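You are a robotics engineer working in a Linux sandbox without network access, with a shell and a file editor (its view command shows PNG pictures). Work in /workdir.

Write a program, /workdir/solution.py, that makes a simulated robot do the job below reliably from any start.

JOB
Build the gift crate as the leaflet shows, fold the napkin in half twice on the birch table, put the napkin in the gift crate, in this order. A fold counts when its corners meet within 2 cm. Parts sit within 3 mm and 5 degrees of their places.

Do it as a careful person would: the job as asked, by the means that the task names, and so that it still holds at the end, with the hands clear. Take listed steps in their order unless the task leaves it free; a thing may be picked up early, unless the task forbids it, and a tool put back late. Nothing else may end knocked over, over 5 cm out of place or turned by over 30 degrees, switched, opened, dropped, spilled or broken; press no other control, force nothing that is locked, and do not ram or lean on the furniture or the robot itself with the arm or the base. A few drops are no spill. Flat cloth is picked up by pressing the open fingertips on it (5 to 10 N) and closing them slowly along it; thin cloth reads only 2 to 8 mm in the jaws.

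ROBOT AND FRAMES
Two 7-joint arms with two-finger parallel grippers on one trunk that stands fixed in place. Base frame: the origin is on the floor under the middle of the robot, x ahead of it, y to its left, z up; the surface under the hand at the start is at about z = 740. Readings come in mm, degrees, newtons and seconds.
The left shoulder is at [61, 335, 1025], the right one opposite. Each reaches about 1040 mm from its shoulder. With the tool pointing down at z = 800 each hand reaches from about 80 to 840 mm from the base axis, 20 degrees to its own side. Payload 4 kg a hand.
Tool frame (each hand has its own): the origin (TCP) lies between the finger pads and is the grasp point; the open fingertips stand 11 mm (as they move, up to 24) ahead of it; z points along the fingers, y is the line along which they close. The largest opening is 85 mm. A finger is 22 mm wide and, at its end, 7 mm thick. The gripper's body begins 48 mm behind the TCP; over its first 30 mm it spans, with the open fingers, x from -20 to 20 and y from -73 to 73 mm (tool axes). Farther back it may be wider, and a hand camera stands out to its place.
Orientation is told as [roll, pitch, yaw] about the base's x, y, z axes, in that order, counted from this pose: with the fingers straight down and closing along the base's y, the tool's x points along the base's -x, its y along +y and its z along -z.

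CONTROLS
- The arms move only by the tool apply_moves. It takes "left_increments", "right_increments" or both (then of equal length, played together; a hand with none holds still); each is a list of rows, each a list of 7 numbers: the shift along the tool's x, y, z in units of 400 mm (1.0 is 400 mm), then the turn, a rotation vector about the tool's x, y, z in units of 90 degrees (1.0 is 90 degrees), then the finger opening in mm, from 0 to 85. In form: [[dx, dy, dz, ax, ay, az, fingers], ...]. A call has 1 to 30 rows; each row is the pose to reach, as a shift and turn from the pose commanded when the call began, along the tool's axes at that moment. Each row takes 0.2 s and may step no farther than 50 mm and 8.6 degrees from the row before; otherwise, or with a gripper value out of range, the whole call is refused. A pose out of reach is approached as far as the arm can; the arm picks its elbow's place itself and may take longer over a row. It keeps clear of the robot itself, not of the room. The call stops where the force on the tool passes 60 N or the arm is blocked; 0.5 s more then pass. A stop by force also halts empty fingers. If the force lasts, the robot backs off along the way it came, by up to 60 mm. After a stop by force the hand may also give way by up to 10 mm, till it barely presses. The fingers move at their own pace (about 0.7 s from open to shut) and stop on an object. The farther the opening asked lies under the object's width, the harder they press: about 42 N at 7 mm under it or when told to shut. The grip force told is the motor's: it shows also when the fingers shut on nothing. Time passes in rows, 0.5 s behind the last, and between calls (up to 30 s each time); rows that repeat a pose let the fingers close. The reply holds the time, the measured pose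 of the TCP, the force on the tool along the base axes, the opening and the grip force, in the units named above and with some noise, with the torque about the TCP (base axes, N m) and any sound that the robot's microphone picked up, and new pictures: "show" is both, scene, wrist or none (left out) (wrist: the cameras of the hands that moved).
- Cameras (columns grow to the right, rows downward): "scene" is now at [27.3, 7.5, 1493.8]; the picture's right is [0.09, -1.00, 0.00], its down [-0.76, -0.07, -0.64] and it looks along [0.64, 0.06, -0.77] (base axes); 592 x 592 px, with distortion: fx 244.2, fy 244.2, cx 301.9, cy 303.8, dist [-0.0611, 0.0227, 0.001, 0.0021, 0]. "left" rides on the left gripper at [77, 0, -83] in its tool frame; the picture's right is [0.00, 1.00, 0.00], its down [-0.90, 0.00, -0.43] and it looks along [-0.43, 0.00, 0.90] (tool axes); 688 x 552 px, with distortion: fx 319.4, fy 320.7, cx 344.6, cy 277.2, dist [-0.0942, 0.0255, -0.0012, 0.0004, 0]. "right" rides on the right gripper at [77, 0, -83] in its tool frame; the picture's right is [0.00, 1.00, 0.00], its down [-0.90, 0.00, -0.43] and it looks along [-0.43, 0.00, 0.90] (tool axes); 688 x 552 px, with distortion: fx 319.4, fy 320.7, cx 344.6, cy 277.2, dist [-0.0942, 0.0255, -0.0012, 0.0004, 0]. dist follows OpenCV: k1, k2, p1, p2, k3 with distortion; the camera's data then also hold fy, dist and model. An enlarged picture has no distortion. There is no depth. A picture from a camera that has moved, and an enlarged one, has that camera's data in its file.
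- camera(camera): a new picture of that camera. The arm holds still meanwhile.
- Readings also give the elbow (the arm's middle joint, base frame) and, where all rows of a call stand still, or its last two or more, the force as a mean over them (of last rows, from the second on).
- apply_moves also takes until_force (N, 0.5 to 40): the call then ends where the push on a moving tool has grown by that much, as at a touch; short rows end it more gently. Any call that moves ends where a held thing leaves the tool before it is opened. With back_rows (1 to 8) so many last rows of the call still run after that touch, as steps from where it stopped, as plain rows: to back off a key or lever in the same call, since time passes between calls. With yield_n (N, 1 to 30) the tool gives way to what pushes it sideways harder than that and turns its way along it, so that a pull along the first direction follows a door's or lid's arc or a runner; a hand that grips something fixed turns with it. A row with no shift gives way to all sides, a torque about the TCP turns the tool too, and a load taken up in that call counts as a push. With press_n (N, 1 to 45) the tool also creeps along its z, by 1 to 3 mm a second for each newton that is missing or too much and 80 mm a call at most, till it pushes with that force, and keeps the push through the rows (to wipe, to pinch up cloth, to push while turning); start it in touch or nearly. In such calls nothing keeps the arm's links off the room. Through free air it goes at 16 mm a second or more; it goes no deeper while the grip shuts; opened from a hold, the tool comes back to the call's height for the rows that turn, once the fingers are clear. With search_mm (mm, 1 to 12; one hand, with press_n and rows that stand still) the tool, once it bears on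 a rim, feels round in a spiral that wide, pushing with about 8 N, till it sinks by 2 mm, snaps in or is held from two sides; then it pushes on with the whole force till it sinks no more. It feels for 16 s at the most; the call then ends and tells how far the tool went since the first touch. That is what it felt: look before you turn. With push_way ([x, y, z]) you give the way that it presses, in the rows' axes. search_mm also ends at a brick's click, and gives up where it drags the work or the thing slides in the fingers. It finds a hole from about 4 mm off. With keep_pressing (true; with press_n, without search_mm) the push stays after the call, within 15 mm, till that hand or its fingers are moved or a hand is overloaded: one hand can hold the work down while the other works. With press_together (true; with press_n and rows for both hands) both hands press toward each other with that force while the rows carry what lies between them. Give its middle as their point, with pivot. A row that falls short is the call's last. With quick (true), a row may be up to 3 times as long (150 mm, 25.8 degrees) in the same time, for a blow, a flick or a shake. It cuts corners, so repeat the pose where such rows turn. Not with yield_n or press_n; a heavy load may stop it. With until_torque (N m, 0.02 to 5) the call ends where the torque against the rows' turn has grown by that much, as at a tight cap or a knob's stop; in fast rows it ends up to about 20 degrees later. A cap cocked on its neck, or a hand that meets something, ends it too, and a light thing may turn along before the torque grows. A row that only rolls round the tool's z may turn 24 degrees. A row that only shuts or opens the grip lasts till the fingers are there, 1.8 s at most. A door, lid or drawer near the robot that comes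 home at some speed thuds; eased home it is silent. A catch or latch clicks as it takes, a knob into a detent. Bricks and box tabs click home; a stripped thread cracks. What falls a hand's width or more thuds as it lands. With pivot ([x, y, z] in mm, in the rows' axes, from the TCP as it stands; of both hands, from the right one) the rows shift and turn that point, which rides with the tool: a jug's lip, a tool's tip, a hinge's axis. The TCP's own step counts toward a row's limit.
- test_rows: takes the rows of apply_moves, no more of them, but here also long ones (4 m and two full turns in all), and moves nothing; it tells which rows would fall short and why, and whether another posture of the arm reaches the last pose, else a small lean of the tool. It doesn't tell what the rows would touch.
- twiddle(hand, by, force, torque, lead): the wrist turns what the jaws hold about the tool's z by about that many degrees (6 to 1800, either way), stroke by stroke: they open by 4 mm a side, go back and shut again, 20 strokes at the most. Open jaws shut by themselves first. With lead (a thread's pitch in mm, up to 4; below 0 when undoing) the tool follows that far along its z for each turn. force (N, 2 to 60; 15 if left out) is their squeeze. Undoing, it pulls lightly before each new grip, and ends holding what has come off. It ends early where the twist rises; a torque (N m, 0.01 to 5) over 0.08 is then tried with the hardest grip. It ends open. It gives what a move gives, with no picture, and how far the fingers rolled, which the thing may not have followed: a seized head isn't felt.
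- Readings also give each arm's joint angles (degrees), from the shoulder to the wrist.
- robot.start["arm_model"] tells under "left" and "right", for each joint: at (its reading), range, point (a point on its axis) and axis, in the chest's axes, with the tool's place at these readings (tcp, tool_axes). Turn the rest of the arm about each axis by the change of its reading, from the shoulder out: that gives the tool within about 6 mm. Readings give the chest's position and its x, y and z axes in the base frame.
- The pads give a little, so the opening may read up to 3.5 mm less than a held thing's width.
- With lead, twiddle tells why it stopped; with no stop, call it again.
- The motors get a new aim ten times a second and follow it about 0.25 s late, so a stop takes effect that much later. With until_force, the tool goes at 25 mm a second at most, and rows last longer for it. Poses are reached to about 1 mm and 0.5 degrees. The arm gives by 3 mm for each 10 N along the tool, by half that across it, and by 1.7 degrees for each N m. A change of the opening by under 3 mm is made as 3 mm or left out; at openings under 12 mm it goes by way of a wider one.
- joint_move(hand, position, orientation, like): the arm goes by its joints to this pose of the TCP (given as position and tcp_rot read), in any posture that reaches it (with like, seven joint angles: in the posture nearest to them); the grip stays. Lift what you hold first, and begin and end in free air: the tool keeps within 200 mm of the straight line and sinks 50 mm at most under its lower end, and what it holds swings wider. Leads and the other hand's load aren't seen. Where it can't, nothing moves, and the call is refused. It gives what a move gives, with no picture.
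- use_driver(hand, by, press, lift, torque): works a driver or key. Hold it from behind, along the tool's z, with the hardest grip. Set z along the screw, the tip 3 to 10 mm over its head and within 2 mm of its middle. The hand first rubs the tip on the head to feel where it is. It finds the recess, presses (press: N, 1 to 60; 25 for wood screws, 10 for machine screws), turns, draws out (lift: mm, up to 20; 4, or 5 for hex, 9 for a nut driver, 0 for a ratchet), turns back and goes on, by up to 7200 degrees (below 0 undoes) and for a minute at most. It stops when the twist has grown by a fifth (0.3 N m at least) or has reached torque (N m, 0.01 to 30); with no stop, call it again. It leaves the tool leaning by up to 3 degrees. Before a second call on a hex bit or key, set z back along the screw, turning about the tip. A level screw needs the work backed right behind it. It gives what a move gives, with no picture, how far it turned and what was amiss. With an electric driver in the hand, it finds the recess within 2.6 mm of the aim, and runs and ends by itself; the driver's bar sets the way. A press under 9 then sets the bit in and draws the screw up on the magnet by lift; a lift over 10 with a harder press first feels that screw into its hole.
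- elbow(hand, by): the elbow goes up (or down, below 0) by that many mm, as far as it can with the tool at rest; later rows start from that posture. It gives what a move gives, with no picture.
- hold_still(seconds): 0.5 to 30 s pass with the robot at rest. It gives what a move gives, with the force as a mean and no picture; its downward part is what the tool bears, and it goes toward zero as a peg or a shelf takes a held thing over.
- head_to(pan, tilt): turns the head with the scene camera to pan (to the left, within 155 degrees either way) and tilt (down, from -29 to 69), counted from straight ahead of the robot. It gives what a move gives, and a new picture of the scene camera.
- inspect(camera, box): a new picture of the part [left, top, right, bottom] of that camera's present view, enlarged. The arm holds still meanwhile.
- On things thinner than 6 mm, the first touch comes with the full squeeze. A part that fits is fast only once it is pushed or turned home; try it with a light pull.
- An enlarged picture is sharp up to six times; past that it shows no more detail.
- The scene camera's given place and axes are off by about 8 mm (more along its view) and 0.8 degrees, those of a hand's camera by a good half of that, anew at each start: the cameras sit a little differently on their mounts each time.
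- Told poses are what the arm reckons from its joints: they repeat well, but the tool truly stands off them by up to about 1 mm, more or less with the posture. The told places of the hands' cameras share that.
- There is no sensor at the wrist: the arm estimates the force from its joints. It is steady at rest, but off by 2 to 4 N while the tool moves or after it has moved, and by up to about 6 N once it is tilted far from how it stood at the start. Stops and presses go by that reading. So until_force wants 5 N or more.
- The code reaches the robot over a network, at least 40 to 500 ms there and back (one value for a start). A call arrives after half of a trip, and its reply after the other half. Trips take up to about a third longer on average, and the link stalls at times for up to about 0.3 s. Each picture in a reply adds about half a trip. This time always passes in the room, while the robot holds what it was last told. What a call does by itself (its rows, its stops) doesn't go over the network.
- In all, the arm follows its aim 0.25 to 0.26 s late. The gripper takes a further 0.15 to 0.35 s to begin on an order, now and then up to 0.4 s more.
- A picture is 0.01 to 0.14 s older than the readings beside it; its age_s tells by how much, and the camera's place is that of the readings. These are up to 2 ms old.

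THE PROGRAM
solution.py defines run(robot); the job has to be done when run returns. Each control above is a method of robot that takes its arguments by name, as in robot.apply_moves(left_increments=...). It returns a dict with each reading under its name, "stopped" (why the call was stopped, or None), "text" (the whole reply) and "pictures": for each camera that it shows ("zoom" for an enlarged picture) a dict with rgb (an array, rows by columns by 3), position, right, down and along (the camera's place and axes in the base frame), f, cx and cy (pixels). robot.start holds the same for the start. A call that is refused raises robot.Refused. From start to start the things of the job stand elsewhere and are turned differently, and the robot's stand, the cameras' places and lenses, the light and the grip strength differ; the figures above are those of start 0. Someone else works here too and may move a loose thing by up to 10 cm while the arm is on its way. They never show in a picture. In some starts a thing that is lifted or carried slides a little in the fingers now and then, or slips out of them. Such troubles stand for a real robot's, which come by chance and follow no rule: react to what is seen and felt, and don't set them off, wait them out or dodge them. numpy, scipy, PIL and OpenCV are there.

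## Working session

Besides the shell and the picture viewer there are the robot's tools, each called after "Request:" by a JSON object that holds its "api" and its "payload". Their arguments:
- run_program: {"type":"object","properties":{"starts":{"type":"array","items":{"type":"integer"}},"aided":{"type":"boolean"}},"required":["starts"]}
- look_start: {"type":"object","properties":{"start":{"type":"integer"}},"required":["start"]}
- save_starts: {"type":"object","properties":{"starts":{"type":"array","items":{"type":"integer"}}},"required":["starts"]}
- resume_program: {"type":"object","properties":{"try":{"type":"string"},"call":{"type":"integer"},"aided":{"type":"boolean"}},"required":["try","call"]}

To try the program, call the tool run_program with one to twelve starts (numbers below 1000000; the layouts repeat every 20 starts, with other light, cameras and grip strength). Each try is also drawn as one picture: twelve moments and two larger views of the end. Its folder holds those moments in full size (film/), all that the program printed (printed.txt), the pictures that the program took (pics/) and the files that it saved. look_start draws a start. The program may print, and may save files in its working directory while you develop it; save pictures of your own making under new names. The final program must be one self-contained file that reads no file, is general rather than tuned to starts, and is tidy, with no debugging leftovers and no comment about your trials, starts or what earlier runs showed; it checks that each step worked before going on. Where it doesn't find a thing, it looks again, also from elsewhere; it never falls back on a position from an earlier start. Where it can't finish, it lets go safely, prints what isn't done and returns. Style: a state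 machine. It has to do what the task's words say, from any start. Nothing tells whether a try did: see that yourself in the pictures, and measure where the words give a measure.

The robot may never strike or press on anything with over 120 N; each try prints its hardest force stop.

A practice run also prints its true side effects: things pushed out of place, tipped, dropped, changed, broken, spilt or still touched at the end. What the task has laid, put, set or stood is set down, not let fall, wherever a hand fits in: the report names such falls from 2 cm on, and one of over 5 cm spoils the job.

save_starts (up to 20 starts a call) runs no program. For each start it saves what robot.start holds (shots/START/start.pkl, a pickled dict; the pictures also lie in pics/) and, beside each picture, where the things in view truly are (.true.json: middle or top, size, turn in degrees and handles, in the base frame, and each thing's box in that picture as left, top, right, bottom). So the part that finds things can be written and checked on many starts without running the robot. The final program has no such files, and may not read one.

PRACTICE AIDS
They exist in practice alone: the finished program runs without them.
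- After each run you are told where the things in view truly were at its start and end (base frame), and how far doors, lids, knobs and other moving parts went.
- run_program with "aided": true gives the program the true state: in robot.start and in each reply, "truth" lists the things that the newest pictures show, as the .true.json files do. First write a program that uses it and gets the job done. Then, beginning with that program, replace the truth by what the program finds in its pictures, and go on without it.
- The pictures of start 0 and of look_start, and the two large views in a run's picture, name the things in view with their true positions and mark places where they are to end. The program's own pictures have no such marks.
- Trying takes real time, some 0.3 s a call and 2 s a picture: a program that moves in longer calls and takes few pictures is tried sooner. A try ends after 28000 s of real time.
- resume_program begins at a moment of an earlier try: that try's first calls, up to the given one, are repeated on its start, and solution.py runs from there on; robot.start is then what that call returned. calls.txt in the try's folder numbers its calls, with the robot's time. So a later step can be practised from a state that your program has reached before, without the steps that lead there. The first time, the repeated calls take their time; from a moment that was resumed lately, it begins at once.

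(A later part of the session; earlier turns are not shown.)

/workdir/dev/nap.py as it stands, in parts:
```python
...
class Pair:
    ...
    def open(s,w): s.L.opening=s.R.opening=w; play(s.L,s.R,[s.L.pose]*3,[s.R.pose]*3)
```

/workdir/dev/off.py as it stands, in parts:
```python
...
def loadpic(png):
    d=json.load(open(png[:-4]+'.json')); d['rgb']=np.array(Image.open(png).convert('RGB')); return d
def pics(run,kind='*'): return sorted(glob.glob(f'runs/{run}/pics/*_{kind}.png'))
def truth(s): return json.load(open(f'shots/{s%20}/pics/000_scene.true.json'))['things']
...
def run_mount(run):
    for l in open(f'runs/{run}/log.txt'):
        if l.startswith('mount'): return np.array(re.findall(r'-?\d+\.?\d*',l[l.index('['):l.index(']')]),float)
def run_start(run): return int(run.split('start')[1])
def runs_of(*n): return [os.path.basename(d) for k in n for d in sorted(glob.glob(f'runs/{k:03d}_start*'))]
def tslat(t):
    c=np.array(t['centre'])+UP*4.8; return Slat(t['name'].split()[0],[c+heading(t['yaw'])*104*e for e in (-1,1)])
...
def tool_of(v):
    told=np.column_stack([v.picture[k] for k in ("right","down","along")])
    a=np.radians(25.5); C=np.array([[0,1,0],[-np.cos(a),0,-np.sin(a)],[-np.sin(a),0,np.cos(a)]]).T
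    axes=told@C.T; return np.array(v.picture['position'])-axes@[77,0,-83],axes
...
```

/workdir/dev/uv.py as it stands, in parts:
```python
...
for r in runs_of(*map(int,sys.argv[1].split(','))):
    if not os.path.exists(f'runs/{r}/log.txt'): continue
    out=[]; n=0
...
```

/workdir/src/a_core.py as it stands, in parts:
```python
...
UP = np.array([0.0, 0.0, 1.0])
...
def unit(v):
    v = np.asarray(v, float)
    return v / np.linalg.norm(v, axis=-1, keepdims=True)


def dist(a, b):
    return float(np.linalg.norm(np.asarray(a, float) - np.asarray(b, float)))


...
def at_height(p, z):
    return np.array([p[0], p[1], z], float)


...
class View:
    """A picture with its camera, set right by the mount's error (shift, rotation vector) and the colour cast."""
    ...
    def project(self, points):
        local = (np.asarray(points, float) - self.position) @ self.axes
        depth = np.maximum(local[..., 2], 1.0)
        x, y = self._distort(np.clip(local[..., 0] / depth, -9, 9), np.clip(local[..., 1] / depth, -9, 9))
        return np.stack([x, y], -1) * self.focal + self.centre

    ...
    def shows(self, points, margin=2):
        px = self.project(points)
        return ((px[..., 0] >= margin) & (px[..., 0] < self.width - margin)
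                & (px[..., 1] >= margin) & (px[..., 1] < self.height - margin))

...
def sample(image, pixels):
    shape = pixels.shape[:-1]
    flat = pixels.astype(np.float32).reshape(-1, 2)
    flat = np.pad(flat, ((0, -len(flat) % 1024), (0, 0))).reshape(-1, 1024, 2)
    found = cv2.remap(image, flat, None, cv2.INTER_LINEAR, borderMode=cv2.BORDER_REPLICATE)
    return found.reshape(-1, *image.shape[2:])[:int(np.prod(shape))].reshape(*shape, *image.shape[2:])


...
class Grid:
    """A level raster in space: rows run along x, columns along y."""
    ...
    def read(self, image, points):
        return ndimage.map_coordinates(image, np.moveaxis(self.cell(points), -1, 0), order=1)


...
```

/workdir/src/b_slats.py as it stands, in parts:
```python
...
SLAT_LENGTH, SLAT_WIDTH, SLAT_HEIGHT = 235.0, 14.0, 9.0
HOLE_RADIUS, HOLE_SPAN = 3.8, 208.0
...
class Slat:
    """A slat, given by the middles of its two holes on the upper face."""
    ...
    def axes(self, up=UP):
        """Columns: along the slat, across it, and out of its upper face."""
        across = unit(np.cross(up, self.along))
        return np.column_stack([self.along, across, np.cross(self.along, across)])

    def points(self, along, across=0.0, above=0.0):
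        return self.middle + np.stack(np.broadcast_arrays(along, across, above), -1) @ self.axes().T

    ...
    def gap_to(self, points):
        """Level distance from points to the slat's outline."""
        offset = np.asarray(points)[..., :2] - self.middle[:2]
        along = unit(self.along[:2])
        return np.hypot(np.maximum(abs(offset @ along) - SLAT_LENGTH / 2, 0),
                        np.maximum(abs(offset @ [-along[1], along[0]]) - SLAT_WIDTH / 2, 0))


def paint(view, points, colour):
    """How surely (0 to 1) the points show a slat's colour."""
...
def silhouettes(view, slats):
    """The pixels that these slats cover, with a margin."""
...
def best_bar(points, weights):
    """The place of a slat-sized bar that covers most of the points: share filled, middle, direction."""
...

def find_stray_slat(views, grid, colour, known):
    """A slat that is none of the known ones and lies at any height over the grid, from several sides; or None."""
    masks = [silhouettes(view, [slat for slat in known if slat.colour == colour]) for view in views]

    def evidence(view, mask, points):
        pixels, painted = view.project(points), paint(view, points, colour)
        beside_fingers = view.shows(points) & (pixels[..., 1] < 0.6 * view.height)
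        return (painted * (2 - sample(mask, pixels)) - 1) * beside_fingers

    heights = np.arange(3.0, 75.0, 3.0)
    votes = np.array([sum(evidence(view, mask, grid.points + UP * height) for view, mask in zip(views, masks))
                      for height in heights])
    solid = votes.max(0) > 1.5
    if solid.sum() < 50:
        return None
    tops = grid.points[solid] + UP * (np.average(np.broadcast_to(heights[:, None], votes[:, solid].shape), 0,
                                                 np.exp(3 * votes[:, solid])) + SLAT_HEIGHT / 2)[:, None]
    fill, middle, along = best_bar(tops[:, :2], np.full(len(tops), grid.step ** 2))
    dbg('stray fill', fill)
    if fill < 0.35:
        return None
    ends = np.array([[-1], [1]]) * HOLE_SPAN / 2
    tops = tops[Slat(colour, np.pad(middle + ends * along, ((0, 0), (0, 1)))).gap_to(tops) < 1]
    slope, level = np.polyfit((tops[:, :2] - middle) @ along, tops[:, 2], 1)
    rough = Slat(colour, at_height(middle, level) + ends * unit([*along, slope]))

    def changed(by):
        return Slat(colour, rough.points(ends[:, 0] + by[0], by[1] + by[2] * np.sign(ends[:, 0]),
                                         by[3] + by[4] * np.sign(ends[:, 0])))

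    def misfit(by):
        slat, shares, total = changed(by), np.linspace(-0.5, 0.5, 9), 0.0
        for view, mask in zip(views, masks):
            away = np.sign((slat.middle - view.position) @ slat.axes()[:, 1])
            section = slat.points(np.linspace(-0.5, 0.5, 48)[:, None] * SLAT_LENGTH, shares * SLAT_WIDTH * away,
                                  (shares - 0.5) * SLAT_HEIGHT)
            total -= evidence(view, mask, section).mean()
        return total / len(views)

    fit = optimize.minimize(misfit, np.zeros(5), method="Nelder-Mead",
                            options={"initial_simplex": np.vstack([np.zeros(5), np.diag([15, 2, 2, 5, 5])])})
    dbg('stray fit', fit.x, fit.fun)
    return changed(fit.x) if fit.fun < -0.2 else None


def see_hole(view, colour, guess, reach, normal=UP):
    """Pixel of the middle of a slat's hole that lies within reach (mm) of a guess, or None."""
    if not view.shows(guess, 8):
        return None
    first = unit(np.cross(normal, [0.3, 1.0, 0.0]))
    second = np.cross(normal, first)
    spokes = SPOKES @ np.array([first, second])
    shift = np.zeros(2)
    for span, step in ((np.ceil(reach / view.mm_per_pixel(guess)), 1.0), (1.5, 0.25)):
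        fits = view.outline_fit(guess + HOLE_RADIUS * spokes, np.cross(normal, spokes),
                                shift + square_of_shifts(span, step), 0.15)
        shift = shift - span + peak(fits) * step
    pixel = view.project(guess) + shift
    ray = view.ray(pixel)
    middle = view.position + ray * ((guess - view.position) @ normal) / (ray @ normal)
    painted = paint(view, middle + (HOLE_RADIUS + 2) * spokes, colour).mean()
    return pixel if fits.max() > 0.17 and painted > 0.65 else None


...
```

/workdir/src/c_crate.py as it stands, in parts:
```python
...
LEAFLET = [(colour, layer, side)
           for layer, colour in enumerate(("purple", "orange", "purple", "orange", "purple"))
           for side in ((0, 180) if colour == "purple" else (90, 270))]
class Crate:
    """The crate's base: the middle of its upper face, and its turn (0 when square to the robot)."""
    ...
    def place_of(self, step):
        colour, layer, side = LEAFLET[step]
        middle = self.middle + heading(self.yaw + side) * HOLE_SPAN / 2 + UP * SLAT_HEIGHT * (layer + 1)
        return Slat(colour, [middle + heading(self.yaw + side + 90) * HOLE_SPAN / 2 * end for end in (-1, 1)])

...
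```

Request:
{"api": "run_program", "payload": {"starts": [252,260,245,246], "aided": true}}

```text
start 252: the program ran to its end; ended at 772 s after 458 calls; force stops 0; side effects: none; picture: runs/123_start252/film.png
truly, at the start (base frame, mm): gift crate middle [473.0, -202.0, 770.0], turned -87.0 degrees; purple slat middle [287.0, -407.0, 752.0], turned -96.0 degrees; purple slat middle [334.0, -470.0, 752.0], turned -90.0 degrees; orange slat middle [762.0, -470.0, 744.0], turned 105.0 degrees; orange slat middle [547.0, -470.0, 752.0], turned -90.0 degrees; purple slat middle [369.0, -472.0, 752.0], turned -90.0 degrees; purple slat middle [405.0, -468.0, 752.0], turned -90.0 degrees; orange slat middle [582.0, -472.0, 752.0], turned -90.0 degrees; orange slat middle [618.0, -468.0, 752.0], turned -90.0 degrees; purple slat middle [440.0, -470.0, 752.0], turned -90.0 degrees; purple slat middle [476.0, -472.0, 752.0], turned -90.0 degrees; napkin middle [661.0, 291.0, 759.0], its own corners [[573.0, 373.0, 745.0], [594.0, 192.0, 756.0], [748.0, 205.0, 745.0], [732.0, 386.0, 745.0]], 30% lying open; birch table top [548.0, -50.0, 740.0], turned -90.0 degrees; gift crate top [473.0, -202.0, 751.0], turned -87.0 degrees; slat board middle [458.0, -470.0, 744.0], turned -90.0 degrees; crate leaflet middle [723.0, -96.0, 873.0], turned -92.0 degrees
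truly, at the end (base frame, mm): gift crate middle [473.0, -202.0, 770.0], turned -87.0 degrees; purple slat middle [369.0, -208.0, 791.0], turned -87.0 degrees; purple slat middle [577.0, -197.0, 791.0], turned -87.0 degrees; orange slat middle [479.0, -306.0, 782.0], turned 3.0 degrees; orange slat middle [467.0, -98.0, 764.0], turned -177.0 degrees; purple slat middle [369.0, -208.0, 773.0], turned -87.0 degrees; purple slat middle [576.0, -196.0, 773.0], turned -87.0 degrees; orange slat middle [479.0, -306.0, 764.0], turned -177.0 degrees; orange slat middle [467.0, -98.0, 782.0], turned -177.0 degrees; purple slat middle [577.0, -196.0, 755.0], turned -87.0 degrees; purple slat middle [369.0, -208.0, 755.0], turned -87.0 degrees; napkin middle [661.0, 291.0, 759.0], its own corners [[573.0, 373.0, 745.0], [594.0, 192.0, 756.0], [748.0, 205.0, 745.0], [732.0, 386.0, 745.0]], 30% lying open; birch table top [548.0, -50.0, 740.0], turned -90.0 degrees; gift crate top [473.0, -202.0, 751.0], turned -87.0 degrees; crate leaflet middle [723.0, -96.0, 873.0], turned -92.0 degrees; slat board middle [458.0, -470.0, 744.0], turned -90.0 degrees

start 260: the program ran to its end; ended at 217 s after 166 calls; force stops 0; side effects: none; picture: runs/123_start260/film.png
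truly, at the start (base frame, mm): gift crate middle [453.0, -53.0, 770.0], turned -102.0 degrees; purple slat middle [298.0, -368.0, 752.0], turned -90.0 degrees; purple slat middle [334.0, -370.0, 752.0], turned -90.0 degrees; orange slat middle [511.0, -368.0, 752.0], turned -90.0 degrees; orange slat middle [547.0, -370.0, 752.0], turned -90.0 degrees; purple slat middle [369.0, -372.0, 752.0], turned -90.0 degrees; purple slat middle [405.0, -368.0, 752.0], turned -90.0 degrees; orange slat middle [582.0, -372.0, 752.0], turned -90.0 degrees; orange slat middle [780.0, -375.0, 744.0], turned -71.0 degrees; purple slat middle [440.0, -370.0, 752.0], turned -90.0 degrees; purple slat middle [476.0, -372.0, 752.0], turned -90.0 degrees; napkin middle [671.0, 378.0, 759.0], its own corners [[613.0, 483.0, 745.0], [576.0, 305.0, 756.0], [726.0, 270.0, 745.0], [768.0, 446.0, 745.0]], 30% lying open; birch table top [548.0, 50.0, 740.0], turned -90.0 degrees; gift crate top [453.0, -53.0, 751.0], turned -102.0 degrees; slat board middle [458.0, -370.0, 744.0], turned -90.0 degrees; crate leaflet middle [725.0, 6.0, 873.0], turned -91.0 degrees
truly, at the end (base frame, mm): gift crate middle [453.0, -53.0, 770.0], turned -102.0 degrees; purple slat middle [298.0, -368.0, 752.0], turned -90.0 degrees; purple slat middle [334.0, -370.0, 752.0], turned -90.0 degrees; orange slat middle [511.0, -368.0, 752.0], turned -90.0 degrees; orange slat middle [547.0, -370.0, 752.0], turned -90.0 degrees; purple slat middle [369.0, -372.0, 752.0], turned -90.0 degrees; purple slat middle [405.0, -368.0, 752.0], turned -90.0 degrees; orange slat middle [582.0, -372.0, 752.0], turned -90.0 degrees; orange slat middle [780.0, -375.0, 744.0], turned -71.0 degrees; purple slat middle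 [440.0, -370.0, 752.0], turned -90.0 degrees; purple slat middle [485.0, -343.0, 752.0], turned -92.0 degrees; napkin middle [671.0, 378.0, 759.0], its own corners [[613.0, 483.0, 745.0], [576.0, 305.0, 756.0], [726.0, 270.0, 745.0], [768.0, 446.0, 745.0]], 30% lying open; birch table top [548.0, 50.0, 740.0], turned -90.0 degrees; gift crate top [453.0, -53.0, 751.0], turned -102.0 degrees; slat board middle [458.0, -370.0, 744.0], turned -90.0 degrees; crate leaflet middle [725.0, 6.0, 873.0], turned -91.0 degrees
inspect_slat keeps failing

start 245: the program ran to its end; ended at 761 s after 558 calls; force stops 0; side effects: none; picture: runs/123_start245/film.png
truly, at the start (base frame, mm): gift crate middle [404.0, -109.0, 770.0], turned -85.0 degrees; purple slat middle [240.0, -425.0, 752.0], turned -89.0 degrees; purple slat middle [276.0, -426.0, 752.0], turned -89.0 degrees; orange slat middle [453.0, -419.0, 752.0], turned -89.0 degrees; orange slat middle [514.0, -470.0, 752.0], turned -94.0 degrees; purple slat middle [312.0, -427.0, 752.0], turned -89.0 degrees; purple slat middle [347.0, -422.0, 752.0], turned -89.0 degrees; orange slat middle [696.0, -446.0, 744.0], turned -106.0 degrees; orange slat middle [560.0, -417.0, 752.0], turned -89.0 degrees; purple slat middle [382.0, -423.0, 752.0], turned -89.0 degrees; purple slat middle [418.0, -424.0, 752.0], turned -89.0 degrees; napkin middle [629.0, 319.0, 759.0], its own corners [[518.0, 365.0, 745.0], [600.0, 203.0, 756.0], [740.0, 269.0, 745.0], [662.0, 433.0, 745.0]], 30% lying open; birch table top [498.0, 0.0, 740.0], turned -90.0 degrees; gift crate top [404.0, -109.0, 751.0], turned -85.0 degrees; crate leaflet middle [654.0, -57.0, 873.0], turned -88.0 degrees; slat board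 middle [400.0, -423.0, 744.0], turned -89.0 degrees
truly, at the end (base frame, mm): gift crate middle [331.0, -123.0, 770.0], turned -85.0 degrees; purple slat middle [240.0, -425.0, 752.0], turned -89.0 degrees; purple slat middle [276.0, -426.0, 752.0], turned -89.0 degrees; orange slat middle [323.0, -19.0, 764.0], turned -175.0 degrees; orange slat middle [338.0, -226.0, 764.0], turned -176.0 degrees; purple slat middle [434.0, -114.0, 773.0], turned -86.0 degrees; purple slat middle [227.0, -130.0, 773.0], turned -85.0 degrees; orange slat middle [339.0, -226.0, 782.0], turned -175.0 degrees; orange slat middle [323.0, -19.0, 782.0], turned -176.0 degrees; purple slat middle [435.0, -114.0, 755.0], turned -85.0 degrees; purple slat middle [227.0, -131.0, 755.0], turned -86.0 degrees; napkin middle [629.0, 319.0, 759.0], its own corners [[518.0, 365.0, 745.0], [600.0, 203.0, 756.0], [740.0, 269.0, 745.0], [662.0, 433.0, 745.0]], 30% lying open; birch table top [498.0, 0.0, 740.0], turned -90.0 degrees; gift crate top [331.0, -123.0, 751.0], turned -85.0 degrees; slat board middle [400.0, -423.0, 744.0], turned -89.0 degrees; napkin tray middle [631.0, 319.0, 748.0], turned -62.0 degrees
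choose_slat keeps failing

start 246: the program ran to its end; ended at 419 s after 258 calls; force stops 0; side effects: none; picture: runs/123_start246/film.png
truly, at the start (base frame, mm): gift crate middle [388.0, -170.0, 770.0], turned -110.0 degrees; purple slat middle [224.0, -502.0, 744.0], turned 88.0 degrees; purple slat middle [284.0, -470.0, 752.0], turned -90.0 degrees; orange slat middle [461.0, -468.0, 752.0], turned -90.0 degrees; orange slat middle [497.0, -470.0, 752.0], turned -90.0 degrees; purple slat middle [319.0, -472.0, 752.0], turned -90.0 degrees; purple slat middle [355.0, -468.0, 752.0], turned -90.0 degrees; orange slat middle [532.0, -472.0, 752.0], turned -90.0 degrees; orange slat middle [700.0, -472.0, 744.0], turned 117.0 degrees; purple slat middle [390.0, -470.0, 752.0], turned -90.0 degrees; purple slat middle [426.0, -472.0, 752.0], turned -90.0 degrees; napkin middle [656.0, 244.0, 759.0], its own corners [[577.0, 334.0, 745.0], [578.0, 152.0, 756.0], [732.0, 149.0, 745.0], [737.0, 330.0, 745.0]], 30% lying open; birch table top [498.0, -50.0, 740.0], turned -90.0 degrees; gift crate top [388.0, -170.0, 751.0], turned -110.0 degrees; slat board middle [408.0, -470.0, 744.0], turned -90.0 degrees; crate leaflet middle [677.0, -93.0, 873.0], turned -89.0 degrees
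truly, at the end (base frame, mm): gift crate middle [388.0, -170.0, 770.0], turned -110.0 degrees; purple slat middle [224.0, -502.0, 744.0], turned 88.0 degrees; purple slat middle [284.0, -470.0, 752.0], turned -90.0 degrees; orange slat middle [378.0, -470.0, 755.0], turned -89.0 degrees; orange slat middle [497.0, -470.0, 752.0], turned -90.0 degrees; purple slat middle [319.0, -472.0, 752.0], turned -90.0 degrees; purple slat middle [355.0, -468.0, 752.0], turned -90.0 degrees; orange slat middle [532.0, -472.0, 752.0], turned -90.0 degrees; orange slat middle [700.0, -472.0, 744.0], turned 117.0 degrees; purple slat middle [290.0, -135.0, 755.0], turned -110.0 degrees; purple slat middle [486.0, -205.0, 755.0], turned -110.0 degrees; napkin middle [656.0, 244.0, 759.0], its own corners [[577.0, 334.0, 745.0], [578.0, 152.0, 756.0], [732.0, 149.0, 745.0], [737.0, 330.0, 745.0]], 30% lying open; birch table top [498.0, -50.0, 740.0], turned -90.0 degrees; gift crate top [388.0, -170.0, 751.0], turned -110.0 degrees; slat board middle [408.0, -470.0, 744.0], turned -90.0 degrees
take_slat keeps failing
```

```bash
cd /workdir; for d in runs/123_*; do echo "=== $d"; grep -E "^(INJECT|stray|TROUBLE|DONE|not meas|does not|- (survey|search|regrip)|==|INTERRUPTED [^d])" $d/log.txt | cut -c1-170 | sed 's/ of 10 slats are in place//' | tr '\n' ';' | sed 's/INJECT/\nINJECT/g'; echo; done
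```

```text
=== runs/123_start245

INJECT 0 aim_slat [ 396. -169.  852.];does not sit;- search_crate;stray fill 0.6610942249240122;stray fit [-2.57  6.73 -5.85 -6.89 10.54] -0.3601964686019921;stray [ 390.84 -397.49  756.43  309.76 -204.56  763.46] ERR [-0.2  2.   1.5] dyaw -0.2 tilt 2/1 z[748.0, 761.0];== 1 117.0;
INJECT 1 thread_slat [ 246. -112.  856.];does not sit;- search_crate;stray fill 1.0049392097264438;stray fit [  1.92   4.06   8.34 -10.61 -11.04] -0.5528939774006973;stray [ 304.41 -229.14  754.27  287.74  -19.98  756.33] ERR [-0.5  1.  -4.2] dyaw -0.4 tilt 1/0 z[751.0, 760.0];== 2 190.1;
INJECT 2 thread_slat [342. -39. 854.];does not sit;- search_crate;stray fill 1.0011398176291793;stray fit [-7.7  -4.06  7.23 -6.09  8.37] -0.6898277952367955;stray [ 218.97 -104.77  767.22  427.62  -90.32  764.29] ERR [-4.7 -0.2 -2.8] dyaw -0.0 tilt -1/0 z[760.0, 769.0];== 3 256.9;
INJECT 3 thread_slat [ 358. -226.  855.];does not sit;- search_crate;stray fill 1.0581306990881458;stray fit [ 4.21 -0.06  2.74 -0.48 -1.81] -0.6337388795689904;stray [ 229.92 -188.68  770.97  437.29 -183.21  754.43] ERR [ 0.  -1.9 -5.8] dyaw -2.5 tilt -5/0 z[760.0, 769.0];== 4 320.2;== 5 361.4;
INJECT 5 aim_slat [ 331. -179.  854.];does not sit;- search_crate;stray fill 0.6819908814589666;stray fit [-6.96 -0.5   1.38 -2.95  2.05] -0.43608548405729697;stray [ 333.11 -405.12  734.71  330.36 -202.29  781.02] ERR [ -4.4   5.3 -12. ] dyaw -3.2 tilt 13/6 z[748.0, 783.0];== 6 427.4;
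INJECT 6 aim_slat [ 424. -223.  852.];does not sit;- search_crate;stray fill 0.824468085106383;stray fit [-4.21 -0.04  0.37 -1.19  0.72] -0.4405227928109076;stray [ 346.05 -330.58  758.93  509.38 -202.04  750.8 ] ERR [-0.6  1.3  0.3] dyaw 0.2 tilt -2/176 z[740.0, 761.0];== 7 489.2;== 8 522.1;INTERRUPTED the arm fell short t=532.4 right p=[ 275.  -412.7  837.2] rot=[0.0, 11.9, -88.7] F=[-0.2, -0.9, -1.4] w=25.9 q=[-176, -26, -124, 136, -41, 47, 176] stop=None;does not sit;- search_crate;stray fill 0.22986322188449848;stray None ;- survey;INTERRUPTED the arm fell short t=562.1 right p=[ 274.6 -412.3  835.3] rot=[-0.4, 11.7, -88.8] F=[-0.3, 0.8, -0.5] w=26.5 q=[-175, -27, -124, 136, -42, 47, 176] stop=None;does not sit;- search_crate;stray fill 0.22796352583586627;stray None ;- survey;INTERRUPTED the arm fell short t=589.6 right p=[ 274.9 -411.7  840.7] rot=[0.4, 12.1, -88.0] F=[-1.1, 0.0, -0.8] w=26.5 q=[-176, -26, -124, 136, -41, 47, 176] stop=None;does not sit;- search_crate;stray fill 0.22796352583586627;stray None ;- survey;INTERRUPTED the arm fell short t=617.8 right p=[ 275.1 -412.4  838.2] rot=[-0.2, 12.1, -88.6] F=[-0.2, 0.4, 0.0] w=25.9 q=[-176, -27, -124, 136, -41, 48, 175] stop=None;does not sit;- search_crate;stray fill 0.2317629179331307;stray None ;- survey;INTERRUPTED the arm fell short t=646.4 right p=[ 275.  -411.4  838.7] rot=[0.2, 12.1, -88.3] F=[0.2, -0.6, -0.9] w=26.5 q=[-176, -26, -124, 136, -41, 47, 176] stop=None;does not sit;- search_crate;stray fill 0.22796352583586627;stray None ;- survey;INTERRUPTED the arm fell short t=675.2 right p=[ 274.9 -411.4  832.2] rot=[-0.8, 11.4, -88.6] F=[-0.9, 0.6, -1.6] w=25.6 q=[-175, -27, -125, 136, -42, 46, 175] stop=None;does not sit;- search_crate;stray fill 0.22796352583586627;stray None ;- survey;INTERRUPTED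 the arm fell short t=705.5 right p=[ 274.3 -411.9  837.5] rot=[-0.3, 11.8, -88.7] F=[-0.2, 1.2, -0.1] w=25.9 q=[-175, -26, -124, 136, -41, 47, 175] stop=None;does not sit;- search_crate;stray fill 0.22986322188449848;stray None ;- survey;INTERRUPTED the arm fell short t=734.3 right p=[ 275.3 -412.3  837. ] rot=[-0.3, 12.0, -88.6] F=[0.7, -0.7, -1.2] w=25.6 q=[-176, -27, -124, 136, -41, 47, 175] stop=None;does not sit;- search_crate;stray fill 0.22796352583586627;stray None ;- survey;TROUBLE choose_slat keeps failing;
=== runs/123_start246
== 1 88.3;== 2 121.2;
INJECT 2 aim_slat [ 424. -273.  854.];does not sit;- search_crate;stray fill 0.5528115501519757;stray fit [-5.49 -0.53  0.4  -0.1   4.75] -0.27615280320649405;stray [ 348.05 -422.68  765.62  506.96 -288.3   758.9 ] ERR [-3.7  1.1  0.6] dyaw 1.2 tilt -2/88 z[740.0, 774.0];- regrip_slat;not measured [array([[ 415.6 , -575.27,  756.92],;- search_round_slat;stray fill 1.041033434650456;stray fit [-4.63  2.    3.38 -3.51 -2.2 ] -0.46562251258643655;stray [ 416.17 -572.99  757.83  409.41 -364.97  761.23] ERR [-0.9  1.2  0. ] dyaw -0.1 tilt 1/90 z[748.0, 762.0];- regrip_slat;not measured [array([[ 451.02, -573.39,  757.66],;- search_round_slat;stray fill 1.0600303951367782;stray fit [-2.81 -1.13  2.05  0.   -0.85] -0.46699965104468494;stray [ 451.34 -570.19  757.61  447.23 -362.21  760.93] ERR [ 0.8  0.7 -0.2] dyaw 0.1 tilt 1/90 z[748.0, 762.0];- regrip_slat;not measured [array([[ 377.99, -576.35,  757.53],;- search_round_slat;stray fill 1.0619300911854104;stray fit [-3.66 -0.88  1.24 -0.54 -1.61] -0.49065092386615006;stray [ 376.67 -573.46  757.97  374.19 -365.43  757.94] ERR [ 0.6  2.6 -1.5] dyaw -0.3 tilt -0/90 z[748.0, 762.0];not measured [array([[ 378.37, -574.76,  757.95],;- search_round_slat;stray fill 1.0600303951367782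;stray fit [-2.49  1.69  1.59 -3.39 -1.98] -0.47129952561846816;stray [ 377.32 -573.37  757.37  374.15 -365.34  758.27] ERR [ 0.7  2.3 -1.7] dyaw -0.1 tilt 0/90 z[748.0, 762.0];not measured [array([[ 378.38, -574.87,  757.82],;- search_round_slat;stray fill 1.0581306990881458;stray fit [-2.97  2.22  1.27 -3.44 -2.22] -0.49104019685664774;stray [ 376.79 -573.77  757.88  374.25 -365.72  758.11] ERR [ 0.3  2.5 -1.5] dyaw -0.3 tilt 0/90 z[748.0, 762.0];not measured [array([[ 378.42, -575.67,  757.99],;- search_round_slat;stray fill 1.0581306990881458;stray fit [-2.44  1.66  0.72 -1.19 -1.21] -0.4633508031796578;stray [ 376.58 -573.65  758.82  375.14 -365.65  761.35] ERR [0.4 2.1 0.6] dyaw -0.6 tilt 1/90 z[748.0, 762.0];not measured [array([[ 378.78, -574.15,  760.08],;- search_round_slat;stray fill 1.0581306990881458;stray fit [-2.86  1.99  1.81 -4.34 -1.43] -0.4761201214587837;stray [ 377.68 -573.93  756.94  374.06 -365.91  758.42] ERR [ 0.1  2.1 -1.8] dyaw -0.0 tilt 0/90 z[748.0, 762.0];TROUBLE take_slat keeps failing;
=== runs/123_start252

INJECT 0 aim_slat [ 464. -261.  855.];does not sit;- search_crate;stray fill 0.6496960486322189;stray fit [-24.74  15.49 -13.25 -46.96  46.25] -0.5055151608255174;stray [ 421.38 -513.66  665.18  447.88 -307.69  762.12] ERR [-40.2  12.5 -30.7] dyaw -8.3 tilt 24/1 z[748.0, 761.0];INTERRUPTED the arm fell short t=111.5 right p=[ 439.7 -433.2  780.2] rot=[-1.6, -25.1, 83.4] F=[8.9, 2.8, 27.8] w=32.5 q=[-31, 42, 3, 111, -37, 44, -33] stop=None;INTERRUPTED the arm fell short t=112.7 right p=[ 432.1 -433.4  796. ] rot=[0.1, -25.0, 82.5] F=[2.7, -1.4, 1.0] w=26.2 q=[-30, 40, 5, 111, -35, 48, -36] stop=None;does not sit;- search_crate;stray fill 0.6477963525835866;stray fit [-8.89 -0.55  2.27 -5.76  6.72] -0.4541858712832133;stray [ 445.54 -498.37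  735.34  441.   -291.85  763.53] ERR [-7.2  3.9 -8.2] dyaw -1.7 tilt 8/1 z[748.0, 761.0];- regrip_slat;== 1 212.7;== 2 256.0;
INJECT 2 thread_slat [486. -98. 831.];does not sit;- search_crate;stray fill 0.9878419452887538;stray fit [-0.67  0.83 -0.67 -2.42 -0.49] -0.6611173180237317;stray [ 367.32 -150.84  765.04  574.91 -137.67  764.73] ERR [ 0.2  0.7 -3.6] dyaw -0.4 tilt -0/0 z[760.0, 769.0];== 3 336.6;== 4 380.8;== 5 425.5;== 6 465.9;
INJECT 6 thread_slat [ 487. -118.  854.];does not sit;- search_crate;stray fill 1.0315349544072947;stray fit [3.37 1.11 5.47 3.   3.33] -0.6397286659874201;stray [ 373.2  -187.31  790.91  580.91 -176.37  778.17] ERR [ 5.1 -1.1 -1.7] dyaw 0.0 tilt -4/0 z[778.0, 787.0];== 7 543.9;
INJECT 7 thread_slat [ 495. -284.  856.];does not sit;- search_crate;stray fill 1.065729483282675;stray fit [-3.19  6.4   6.97  9.16 10.46] -0.6875560290007555;stray [ 369.14 -225.43  785.21  578.18 -211.48  783.02] ERR [-0.3 -0.4 -2.4] dyaw 0.8 tilt -1/0 z[778.0, 787.0];== 8 620.0;== 9 663.1;- regrip_slat;
INJECT 9 thread_slat [ 368. -191.  856.];does not sit;- search_crate;stray fill 1.0581306990881458;stray fit [ -7.26  -7.46   5.09   8.67 -11.68] -0.5166356461283601;stray [ 433.17 -314.81  791.51  422.99 -105.5   792.09] ERR [-7.2  0.3 -3.7] dyaw -1.2 tilt 0/0 z[787.0, 796.0];== 10 771.4;DONE 5;
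=== runs/123_start260
- regrip_slat;- regrip_slat;- regrip_slat;- regrip_slat;- regrip_slat;- regrip_slat;- regrip_slat;TROUBLE inspect_slat keeps failing;
```

```bash
cd /workdir && cut -c1-200 runs/123_start260/log.txt | sed -n 1,32p; cut -c1-220 runs/123_start246/log.txt | grep -E "set down|^grip|^down" | tail -14; python3 dev/lastpics.py 123 "r-1" 2 688 "260 246" 2>&1 | tail -2; cat dev/lastpics.py
```

```text
- get_to_know
mount [-0.61  1.05  1.01 -0.18 -0.19  0.15] 19 756.4443431631315 stand [ 632. -199.  740.] 0.9339527020154073 [ 0.08 -0.1 ]
find crate [453.69 -52.49 750.44] -12.0 0.4236900749342392
crate [453.37 -53.41 750.44] -11.87 [0.59 0.51 0.48 0.57]
- choose_slat
- inspect_slat
slat purple [ 475.66 -476.67  756.2   476.72 -268.66  756.65] cost 0.09854928996923633 hold [-18.    0.   16.9] [1. 0. 0.]
- take_slat
down [ 476.28 -354.7   773.37] t=54.5 right p=[ 477.2 -354.9  780.7] rot=[0.3, 0.1, -90.0] F=[0.8, 1.5, 0.9] w=26.5 q=[-16, 39, -17, 111, 20, 32, 75] stop=stopped in row 7 (right hand): the force on t
- inspect_slat
slat purple [ 484.15 -447.36  756.36  485.88 -239.37  756.67] cost 6.397619668334973 hold [-110.     0.    16.9] [1. 0. 0.]
- take_slat
down [ 485.93 -233.4   773.58] t=67.4 right p=[ 485.3 -233.4  773.1] rot=[-0.2, 0.3, -90.3] F=[0.3, 2.2, -1.3] w=25.6 q=[0, 42, -18, 107, 20, 34, 59] stop=None
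grip t=69.0 right p=[ 485.8 -233.4  773.5] rot=[-0.2, 0.4, -90.7] F=[-0.1, 2.0, -1.0] w=14.0 q=[0, 42, -18, 107, 20, 34, 58] stop=None
- regrip_slat
held [-110.     0.    16.9] [100.   0.   0.] False
set down [ 485.93 -233.4   773.58] t=75.3 right p=[ 486.  -232.8  773.1] rot=[-0.2, 0.0, -90.1] F=[-1.1, 0.8, -0.1] w=14.0 q=[1, 42, -18, 107, 21, 34, 58] stop=stopped in row 8 (right hand): the force
- inspect_slat
slat purple [ 485.97 -446.98  756.38  486.18 -238.98  757.11] cost 6.399713040868124 hold [-110.     0.    16.9] [1. 0. 0.]
- take_slat
down [ 486.18 -233.04  774.04] t=91.3 right p=[ 486.2 -233.4  773.9] rot=[-0.2, 0.4, -90.0] F=[0.7, 0.7, -1.8] w=26.5 q=[0, 42, -18, 107, 21, 34, 59] stop=None
grip t=92.9 right p=[ 486.1 -233.4  774. ] rot=[0.3, 0.5, -90.5] F=[0.3, 0.6, -1.8] w=14.0 q=[0, 41, -18, 108, 21, 34, 58] stop=None
- regrip_slat
held [-110.     0.    16.9] [100.   0.   0.] False
set down [ 486.18 -233.04  774.04] t=99.4 right p=[ 487.  -233.5  773.6] rot=[0.1, 0.5, -90.0] F=[0.3, 0.3, 0.7] w=14.0 q=[0, 42, -18, 108, 21, 34, 58] stop=stopped in row 8 (right hand): the force on
- inspect_slat
slat purple [ 487.54 -446.91  756.49  487.21 -238.91  755.86] cost 6.400454544671449 hold [-110.     0.    16.9] [1. 0. 0.]
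- take_slat
down [ 487.2  -232.86  772.74] t=115.0 right p=[ 487.4 -232.4  772.7] rot=[-0.2, 0.1, -89.9] F=[0.7, 1.9, -0.8] w=26.5 q=[0, 42, -19, 107, 22, 35, 58] stop=None
grip t=116.8 right p=[ 487.3 -232.7  772.4] rot=[-0.2, 0.0, -89.9] F=[0.6, 1.6, -0.8] w=14.0 q=[0, 42, -19, 107, 22, 35, 58] stop=None
- regrip_slat
held [-110.     0.    16.9] [100.   0.   0.] False
grip t=133.7 right p=[ 460.2 -449.4  774.6] rot=[0.1, 0.4, -90.4] F=[0.7, 1.0, 1.8] w=13.9 q=[-17, 38, 0, 112, -1, 30, 108] stop=None
down [ 441.66 -343.52  778.57] t=168.6 right p=[ 441.9 -343.7  778.3] rot=[0.1, -2.0, -139.8] F=[1.6, 0.1, 0.5] w=26.0 q=[-6, 36, -7, 117, 11, 29, 31] stop=None
grip t=170.5 right p=[ 442.  -343.5  778.5] rot=[-0.1, -1.8, -139.8] F=[0.8, 0.3, 0.0] w=9.2 q=[-6, 36, -7, 117, 11, 29, 31] stop=None
set down [ 436.98 -452.84  780.77] t=180.0 right p=[ 436.7 -452.9  776.8] rot=[-44.8, 0.1, -90.1] F=[1.1, 0.3, 1.5] w=8.8 q=[-20, 66, -18, 69, 20, 94, 89] stop=None
down [ 412.22 -451.26  776.72] t=211.2 right p=[ 412.7 -451.1  777.5] rot=[-0.3, 1.1, -88.2] F=[2.5, -0.9, 1.8] w=25.7 q=[-31, 36, -15, 119, 18, 28, 95] stop=None
grip t=213.1 right p=[ 412.6 -451.1  777.5] rot=[-0.3, 1.1, -88.2] F=[2.6, -0.4, 1.7] w=8.8 q=[-31, 36, -15, 119, 18, 28, 95] stop=None
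set down [ 472.24 -449.46  781.72] t=220.8 right p=[ 472.8 -449.5  777.9] rot=[-45.1, 0.3, -89.7] F=[2.0, 0.4, -1.2] w=8.8 q=[-16, 69, -12, 58, 16, 100, 93] stop=None
down [ 448.93 -448.48  776.46] t=251.7 right p=[ 448.7 -448.6  776.8] rot=[0.0, 0.9, -88.5] F=[1.3, 0.2, 1.9] w=26.4 q=[-45, 45, -40, 112, 44, 40, 68] stop=None
grip t=253.4 right p=[ 448.7 -448.7  777. ] rot=[0.0, 0.8, -88.5] F=[1.4, 0.7, 2.4] w=9.2 q=[-45, 45, -40, 112, 44, 40, 68] stop=None
set down [ 401.18 -451.28  781.54] t=260.5 right p=[ 401.2 -451.5  777.9] rot=[-44.9, 0.1, -90.1] F=[2.7, -0.5, 1.3] w=8.8 q=[-30, 66, -35, 78, 32, 93, 77] stop=None
down [ 375.22 -451.45  774.85] t=293.6 right p=[ 375.6 -451.4  780.9] rot=[0.0, 0.0, -89.6] F=[0.4, 1.5, 1.5] w=26.4 q=[-38, 34, -22, 126, 30, 25, 82] stop=stopped in row 6 (right hand): the force on the tool changed by 
down [ 376.23 -501.42  774.58] t=324.5 right p=[ 376.3 -501.   780.7] rot=[0.4, -0.1, 90.8] F=[1.6, -0.1, 1.4] w=26.4 q=[-14, 34, 20, 123, -25, 27, -36] stop=stopped in row 7 (right hand): the force on the tool changed b
down [ 374.18 -359.77  775.01] t=362.5 right p=[ 374.1 -359.7  780.7] rot=[-0.2, -0.2, -89.5] F=[0.4, -0.2, 1.8] w=26.0 q=[-14, 31, -12, 130, 18, 20, 78] stop=stopped in row 6 (right hand): the force on the tool changed 
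down [ 376.63 -579.85  775.64] t=392.0 right p=[ 376.4 -579.6  780.9] rot=[0.0, -0.7, 90.1] F=[1.0, 1.6, 2.1] w=26.0 q=[-26, 37, 18, 114, -22, 32, -30] stop=stopped in row 7 (right hand): the force on the tool changed by
# usage: lastpics.py run# "z-2 z-1 l-4 r-1 ..." cols width
exec(open('dev/off.py').read())
ims=[]; W=int(sys.argv[4]) if len(sys.argv)>4 else 480
for r in runs_of(*map(int,sys.argv[1].split(','))):
    if len(sys.argv)>5 and r.split('start')[1] not in sys.argv[5].split(): continue
    for k in sys.argv[2].split():
        P=pics(r,dict(z='zoom',l='left',r='right',s='scene')[k[0]])
        try: im=Image.open(P[int(k[1:])]).convert('RGB')
        except IndexError: ims.append(np.zeros((5,5,3))); continue
        im=np.array(im.resize((W,int(W*im.height/im.width)))); cv2.putText(im,r[4:]+' '+k,(4,14),0,0.5,(255,255,255)); ims.append(im)
save('v/a.png',tile(ims,int(sys.argv[3])))
```

```bash
cd /workdir && cat > dev/sub.py <<'F'
def sub(path, old, new):
    s=open(path).read(); assert s.count(old)==1,(path,old,s.count(old)); open(path,'w').write(s.replace(old,new))
def between(path, a, b, new):
    s=open(path).read(); i=s.index(a); j=s.index(b,i) if b else len(s); assert s.count(a)==1,a; open(path,'w').write(s[:i]+new+s[j:])
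A,B,C,D,Fb,G,Z=['src/'+n+'.py' for n in 'a_core b_slats c_crate d_cloth f_build g_fold z_run'.split()]
F
python3 - <<'F'
exec(open('dev/sub.py').read())
between(B,'def find_stray_slat','def see_hole(view','''def find_stray_slat(views, grid, colour, known):
    """A slat that is none of the known ones and lies at any height over the grid, from several sides; or None."""
    masks = [silhouettes(view, [slat for slat in known if slat.colour == colour]) for view in views]

    def evidence(view, mask, points):
        """How surely the points show a slat that is not known, and how surely they show none."""
        pixels, painted = view.project(points), paint(view, points, colour)
        clear_of_fingers = view.shows(points) & (pixels[..., 1] < 0.6 * view.height)
        return np.array([painted * (1 - sample(mask, pixels)), 1 - painted]) * clear_of_fingers

    heights = np.arange(3.0, 75.0, 3.0)
    new, bare = np.stack([sum(evidence(view, mask, grid.points + UP * height) for view, mask in zip(views, masks))
                          for height in heights], 1)
    solid = (new > 1.5) & (bare < 0.7)
    filled = solid.any(0)
    if filled.sum() < 50:
        return None
    tops = grid.points[filled] + UP * (heights @ solid[:, filled] / solid.sum(0)[filled] + SLAT_HEIGHT / 2)[:, None]
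    fill, middle, along = best_bar(tops[:, :2], np.full(len(tops), grid.step ** 2))
    dbg('stray fill', fill)
    if fill < 0.3:
        return None
    ends = np.array([-1.0, 1.0])
    tops = tops[Slat(colour, [at_height(middle + along * end, 0) for end in ends]).gap_to(tops) < 1]
    slope, level, *_ = stats.theilslopes(tops[::4, 2], (tops[::4, :2] - middle) @ along, method="joint")
    rough = Slat(colour, at_height(middle, level) + np.outer(ends * HOLE_SPAN / 2, unit([*along, slope])))

    def changed(by):
        return Slat(colour, rough.points(ends * HOLE_SPAN / 2 + by[0], by[1] + by[2] * ends, by[3] + by[4] * ends))

    def misfit(by):
        slat, total = changed(by), 0.0
        along, across = np.meshgrid(np.arange(-0.59, 0.6, 0.02), np.arange(-0.75, 0.8, 0.1))
        inside = (abs(along) < 0.5) & (abs(across) < 0.5)
        for view, mask in zip(views, masks):
            away = np.sign((slat.middle - view.position) @ slat.axes()[:, 1])
            new, bare = evidence(view, mask, slat.points(along * SLAT_LENGTH, across * SLAT_WIDTH * away,
                                                         (across - 0.5) * SLAT_HEIGHT))
            total += np.where(inside, bare - new, new).sum() / inside.sum() / len(views)
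        return total + 0.02 * np.maximum(grid.z + SLAT_HEIGHT - slat.holes[:, 2], 0).sum()

    fit = optimize.minimize(misfit, np.zeros(5), method="Nelder-Mead",
                            options={"initial_simplex": np.vstack([np.zeros(5), np.diag([15, 2, 2, 5, 5])]), "xatol": 0.1})
    dbg('stray fit', fit.x, fit.fun)
    return changed(fit.x) if fit.fun < -0.1 else None


''')
F
cat > /tmp/t.py <<'F'
exec(open('dev/off.py').read()); exec(open('dev/util.py').read())
OUT=[]
def dbg(*a): OUT.append(' '.join(str(np.round(x,2)) if not isinstance(x,str) else x for x in a))
for r in runs_of(*map(int,sys.argv[1].split(','))):
    L=open(f'runs/{r}/log.txt').read().split('\n'); m=run_mount(r)
    cast=np.array([float(x) for x in re.findall(r'\[([^\]]*)\]',[l for l in L if l.startswith('mount [')][0])[-1].split()])
    P=pics(r,'right'); J=[json.load(open(p[:-4]+'.json')) for p in P]
    # groups of four leaned views
    groups=[]; k=0
    def roll(j): return abs(j['right'][2])
    idx=[i for i in range(len(P)) if roll(J[i])>0.15]
    ev=[]; step=0; crate=None
    for n,l in enumerate(L):
        if l.startswith('=='): step=int(l.split()[1])
        if l.startswith('crate'): v=re.findall(r'-?\d+\.?\d*',l); crate=Crate([float(x) for x in v[:3]],float(v[3]))
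        if l.startswith('stray [') or l.startswith('stray None'): ev.append((step,crate,l))
    gs=[]; i=0
    while i<len(P)-3:
        if roll(J[i])>0.12 and sum(roll(J[i+k])>0.12 for k in range(4))>=3 and abs(J[i]['right'][0])>0.7 and abs(J[i+2]['right'][1])>0.7: gs.append(i); i+=4
        else: i+=1
    print(r,len(gs),len(ev))
    if len(gs)!=len(ev): continue
    for i,(step,crate,l) in list(zip(gs,ev))[:7]:
        if 'None' in l: continue
        V=[View(loadpic(p),m,cast) for p in P[i:i+4]]
        h=np.array(re.findall(r'-?\d+\.?\d*',l[:l.index(']')]),float).reshape(2,3); old=Slat('x',h)
        e=np.array(re.findall(r'-?\d+\.?\d*',l[l.index('ERR'):l.index('dyaw')]),float); true=old.middle-UP*4.5-old.axes()@e
        A=sum(np.eye(3)-np.outer(tool_of(v)[1][:,2],tool_of(v)[1][:,2]) for v in V); b=sum((np.eye(3)-np.outer(tool_of(v)[1][:,2],tool_of(v)[1][:,2]))@tool_of(v)[0] for v in V); c=np.linalg.solve(A,b)
        OUT.clear(); t=time.time()
        known=[crate.place_of(k) for k in range(step)]+[tslat(x) for x in truth(run_start(r)) if x['name'].endswith(' slat') and dist(x['centre'],true)>15]
        s=find_stray_slat(V,Grid(c-210,c+210,740,2.5),LEAFLET[step][0],known)
        print(step,'off',round(dist(c[:2],true[:2])),'old',e,'new',s and ((s.middle-UP*4.5-true)@s.axes()).round(1),s and s.holes[:,2].round(),l[l.index('tilt'):],OUT,round(time.time()-t,1))
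F
python3 /tmp/t.py 123
```

```text
123_start245 14 14
0 off 179 old [-0.2  2.   1.5] new [1.4 0.5 1. ] [760. 759.] tilt 2/1 z[748.0, 761.0] ['stray fill 0.61', 'stray fit [-1.57  0.86 -1.54  0.49 -2.79] -0.38'] 1.8
1 off 31 old [-0.5  1.  -4.2] new [-0.2  0.5 -0.5] [757. 760.] tilt 1/0 z[751.0, 760.0] ['stray fill 0.93', 'stray fit [ 1.16 -0.62  1.02 -0.53  1.49] -0.76'] 1.5
2 off 25 old [-4.7 -0.2 -2.8] new [-2.6  0.8 -1.6] [767. 766.] tilt -1/0 z[760.0, 769.0] ['stray fill 0.98', 'stray fit [ 1.04 -0.13 -0.27 -0.13 -0.43] -0.86'] 1.5
3 off 62 old [ 0.  -1.9 -5.8] new [-1.3  1.  -1.8] [767. 767.] tilt -5/0 z[760.0, 769.0] ['stray fill 0.99', 'stray fit [-2.72  0.07 -0.44 -0.3  -0.02] -0.92'] 1.5
5 off 181 old [ -4.4   5.3 -12. ] new [ 1.2  2.2 -3.5] [751. 783.] tilt 13/6 z[748.0, 783.0] ['stray fill 0.63', 'stray fit [ 2.09 -6.1   5.41  4.54 -3.89] -0.38'] 1.8
6 off 176 old [-0.6  1.3  0.3] new [-0.9  0.3 -2.1] [756. 749.] tilt -2/176 z[740.0, 761.0] ['stray fill 0.82', 'stray fit [-0.57  0.35  0.84 -3.56  0.29] -0.5'] 1.5
123_start246 8 8
2 off 191 old [-3.7  1.1  0.6] new [0.  2.  1.1] [774. 752.] tilt -2/88 z[740.0, 774.0] ['stray fill 0.51', 'stray fit [ 1.91  0.57  1.31  0.44 -2.08] -0.35'] 1.6
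2 off 3 old [-0.9  1.2  0. ] new [1.  1.2 2.9] [763. 762.] tilt 1/90 z[748.0, 762.0] ['stray fill 0.9', 'stray fit [-2.16 -0.71 -1.14  1.43 -0.44] -0.63'] 1.5
2 off 2 old [ 0.8  0.7 -0.2] new [ 1.2  1.1 -0.2] [761. 757.] tilt 1/90 z[748.0, 762.0] ['stray fill 0.89', 'stray fit [ 1.91  0.73  0.78 -1.72 -1.89] -0.63'] 1.5
2 off 3 old [ 0.6  2.6 -1.5] new [ 0.7  1.6 -0. ] [761. 758.] tilt -0/90 z[748.0, 762.0] ['stray fill 0.88', 'stray fit [ 1.24  0.62  0.67 -1.59 -1.28] -0.62'] 1.6
2 off 5 old [ 0.7  2.3 -1.7] new [1.2 1.7 0.8] [760. 760.] tilt 0/90 z[748.0, 762.0] ['stray fill 0.88', 'stray fit [ 2.33  1.4   1.29 -0.65 -0.15] -0.64'] 1.7
2 off 4 old [ 0.3  2.5 -1.5] new [0.7 1.6 0.3] [760. 760.] tilt 0/90 z[748.0, 762.0] ['stray fill 0.9', 'stray fit [ 1.92 -0.33  1.27 -1.18  0.02] -0.65'] 1.5
2 off 3 old [0.4 2.1 0.6] new [0.6 1.1 3.5] [762. 764.] tilt 1/90 z[748.0, 762.0] ['stray fill 0.89', 'stray fit [ 1.97 -0.68  1.57  1.97  0.68] -0.64'] 1.2
123_start252 6 6
0 off 189 old [-40.2  12.5 -30.7] new [ 0.4 -1.   0.7] [758. 761.] tilt 24/1 z[748.0, 761.0] ['stray fill 0.58', 'stray fit [ 0.63  7.99 -8.09 -5.58  5.24] -0.37'] 1.2
0 off 189 old [-7.2  3.9 -8.2] new [-1.1 -0.6  1.8] [759. 762.] tilt 8/1 z[748.0, 761.0] ['stray fill 0.49', 'stray fit [ 0.17  8.26 -7.95 -2.21  1.68] -0.31'] 1.2
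2 off 57 old [ 0.2  0.7 -3.6] new [-1.1  0.3 -0.7] [768. 768.] tilt -0/0 z[760.0, 769.0] ['stray fill 0.91', 'stray fit [-0.41  0.21 -0.5   0.82  0.28] -0.84'] 1.1
6 off 20 old [ 5.1 -1.1 -1.7] new [-1.1  0.3 -0.6] [786. 786.] tilt -4/0 z[778.0, 787.0] ['stray fill 0.98', 'stray fit [-0.2   0.42 -0.58 -0.54  0.01] -0.89'] 1.0
7 off 17 old [-0.3 -0.4 -2.4] new [ 1.3 -0.1 -0.6] [786. 786.] tilt -1/0 z[778.0, 787.0] ['stray fill 0.97', 'stray fit [ 1.73  0.93 -1.06 -0.57 -0.14] -0.91'] 1.4
9 off 46 old [-7.2  0.3 -3.7] new [-0.1  0.2  1.8] [798. 797.] tilt 0/0 z[787.0, 796.0] ['stray fill 0.98', 'stray fit [ 2.29  1.1   0.11  0.27 -0.51] -0.77'] 1.4
123_start260 0 0
```

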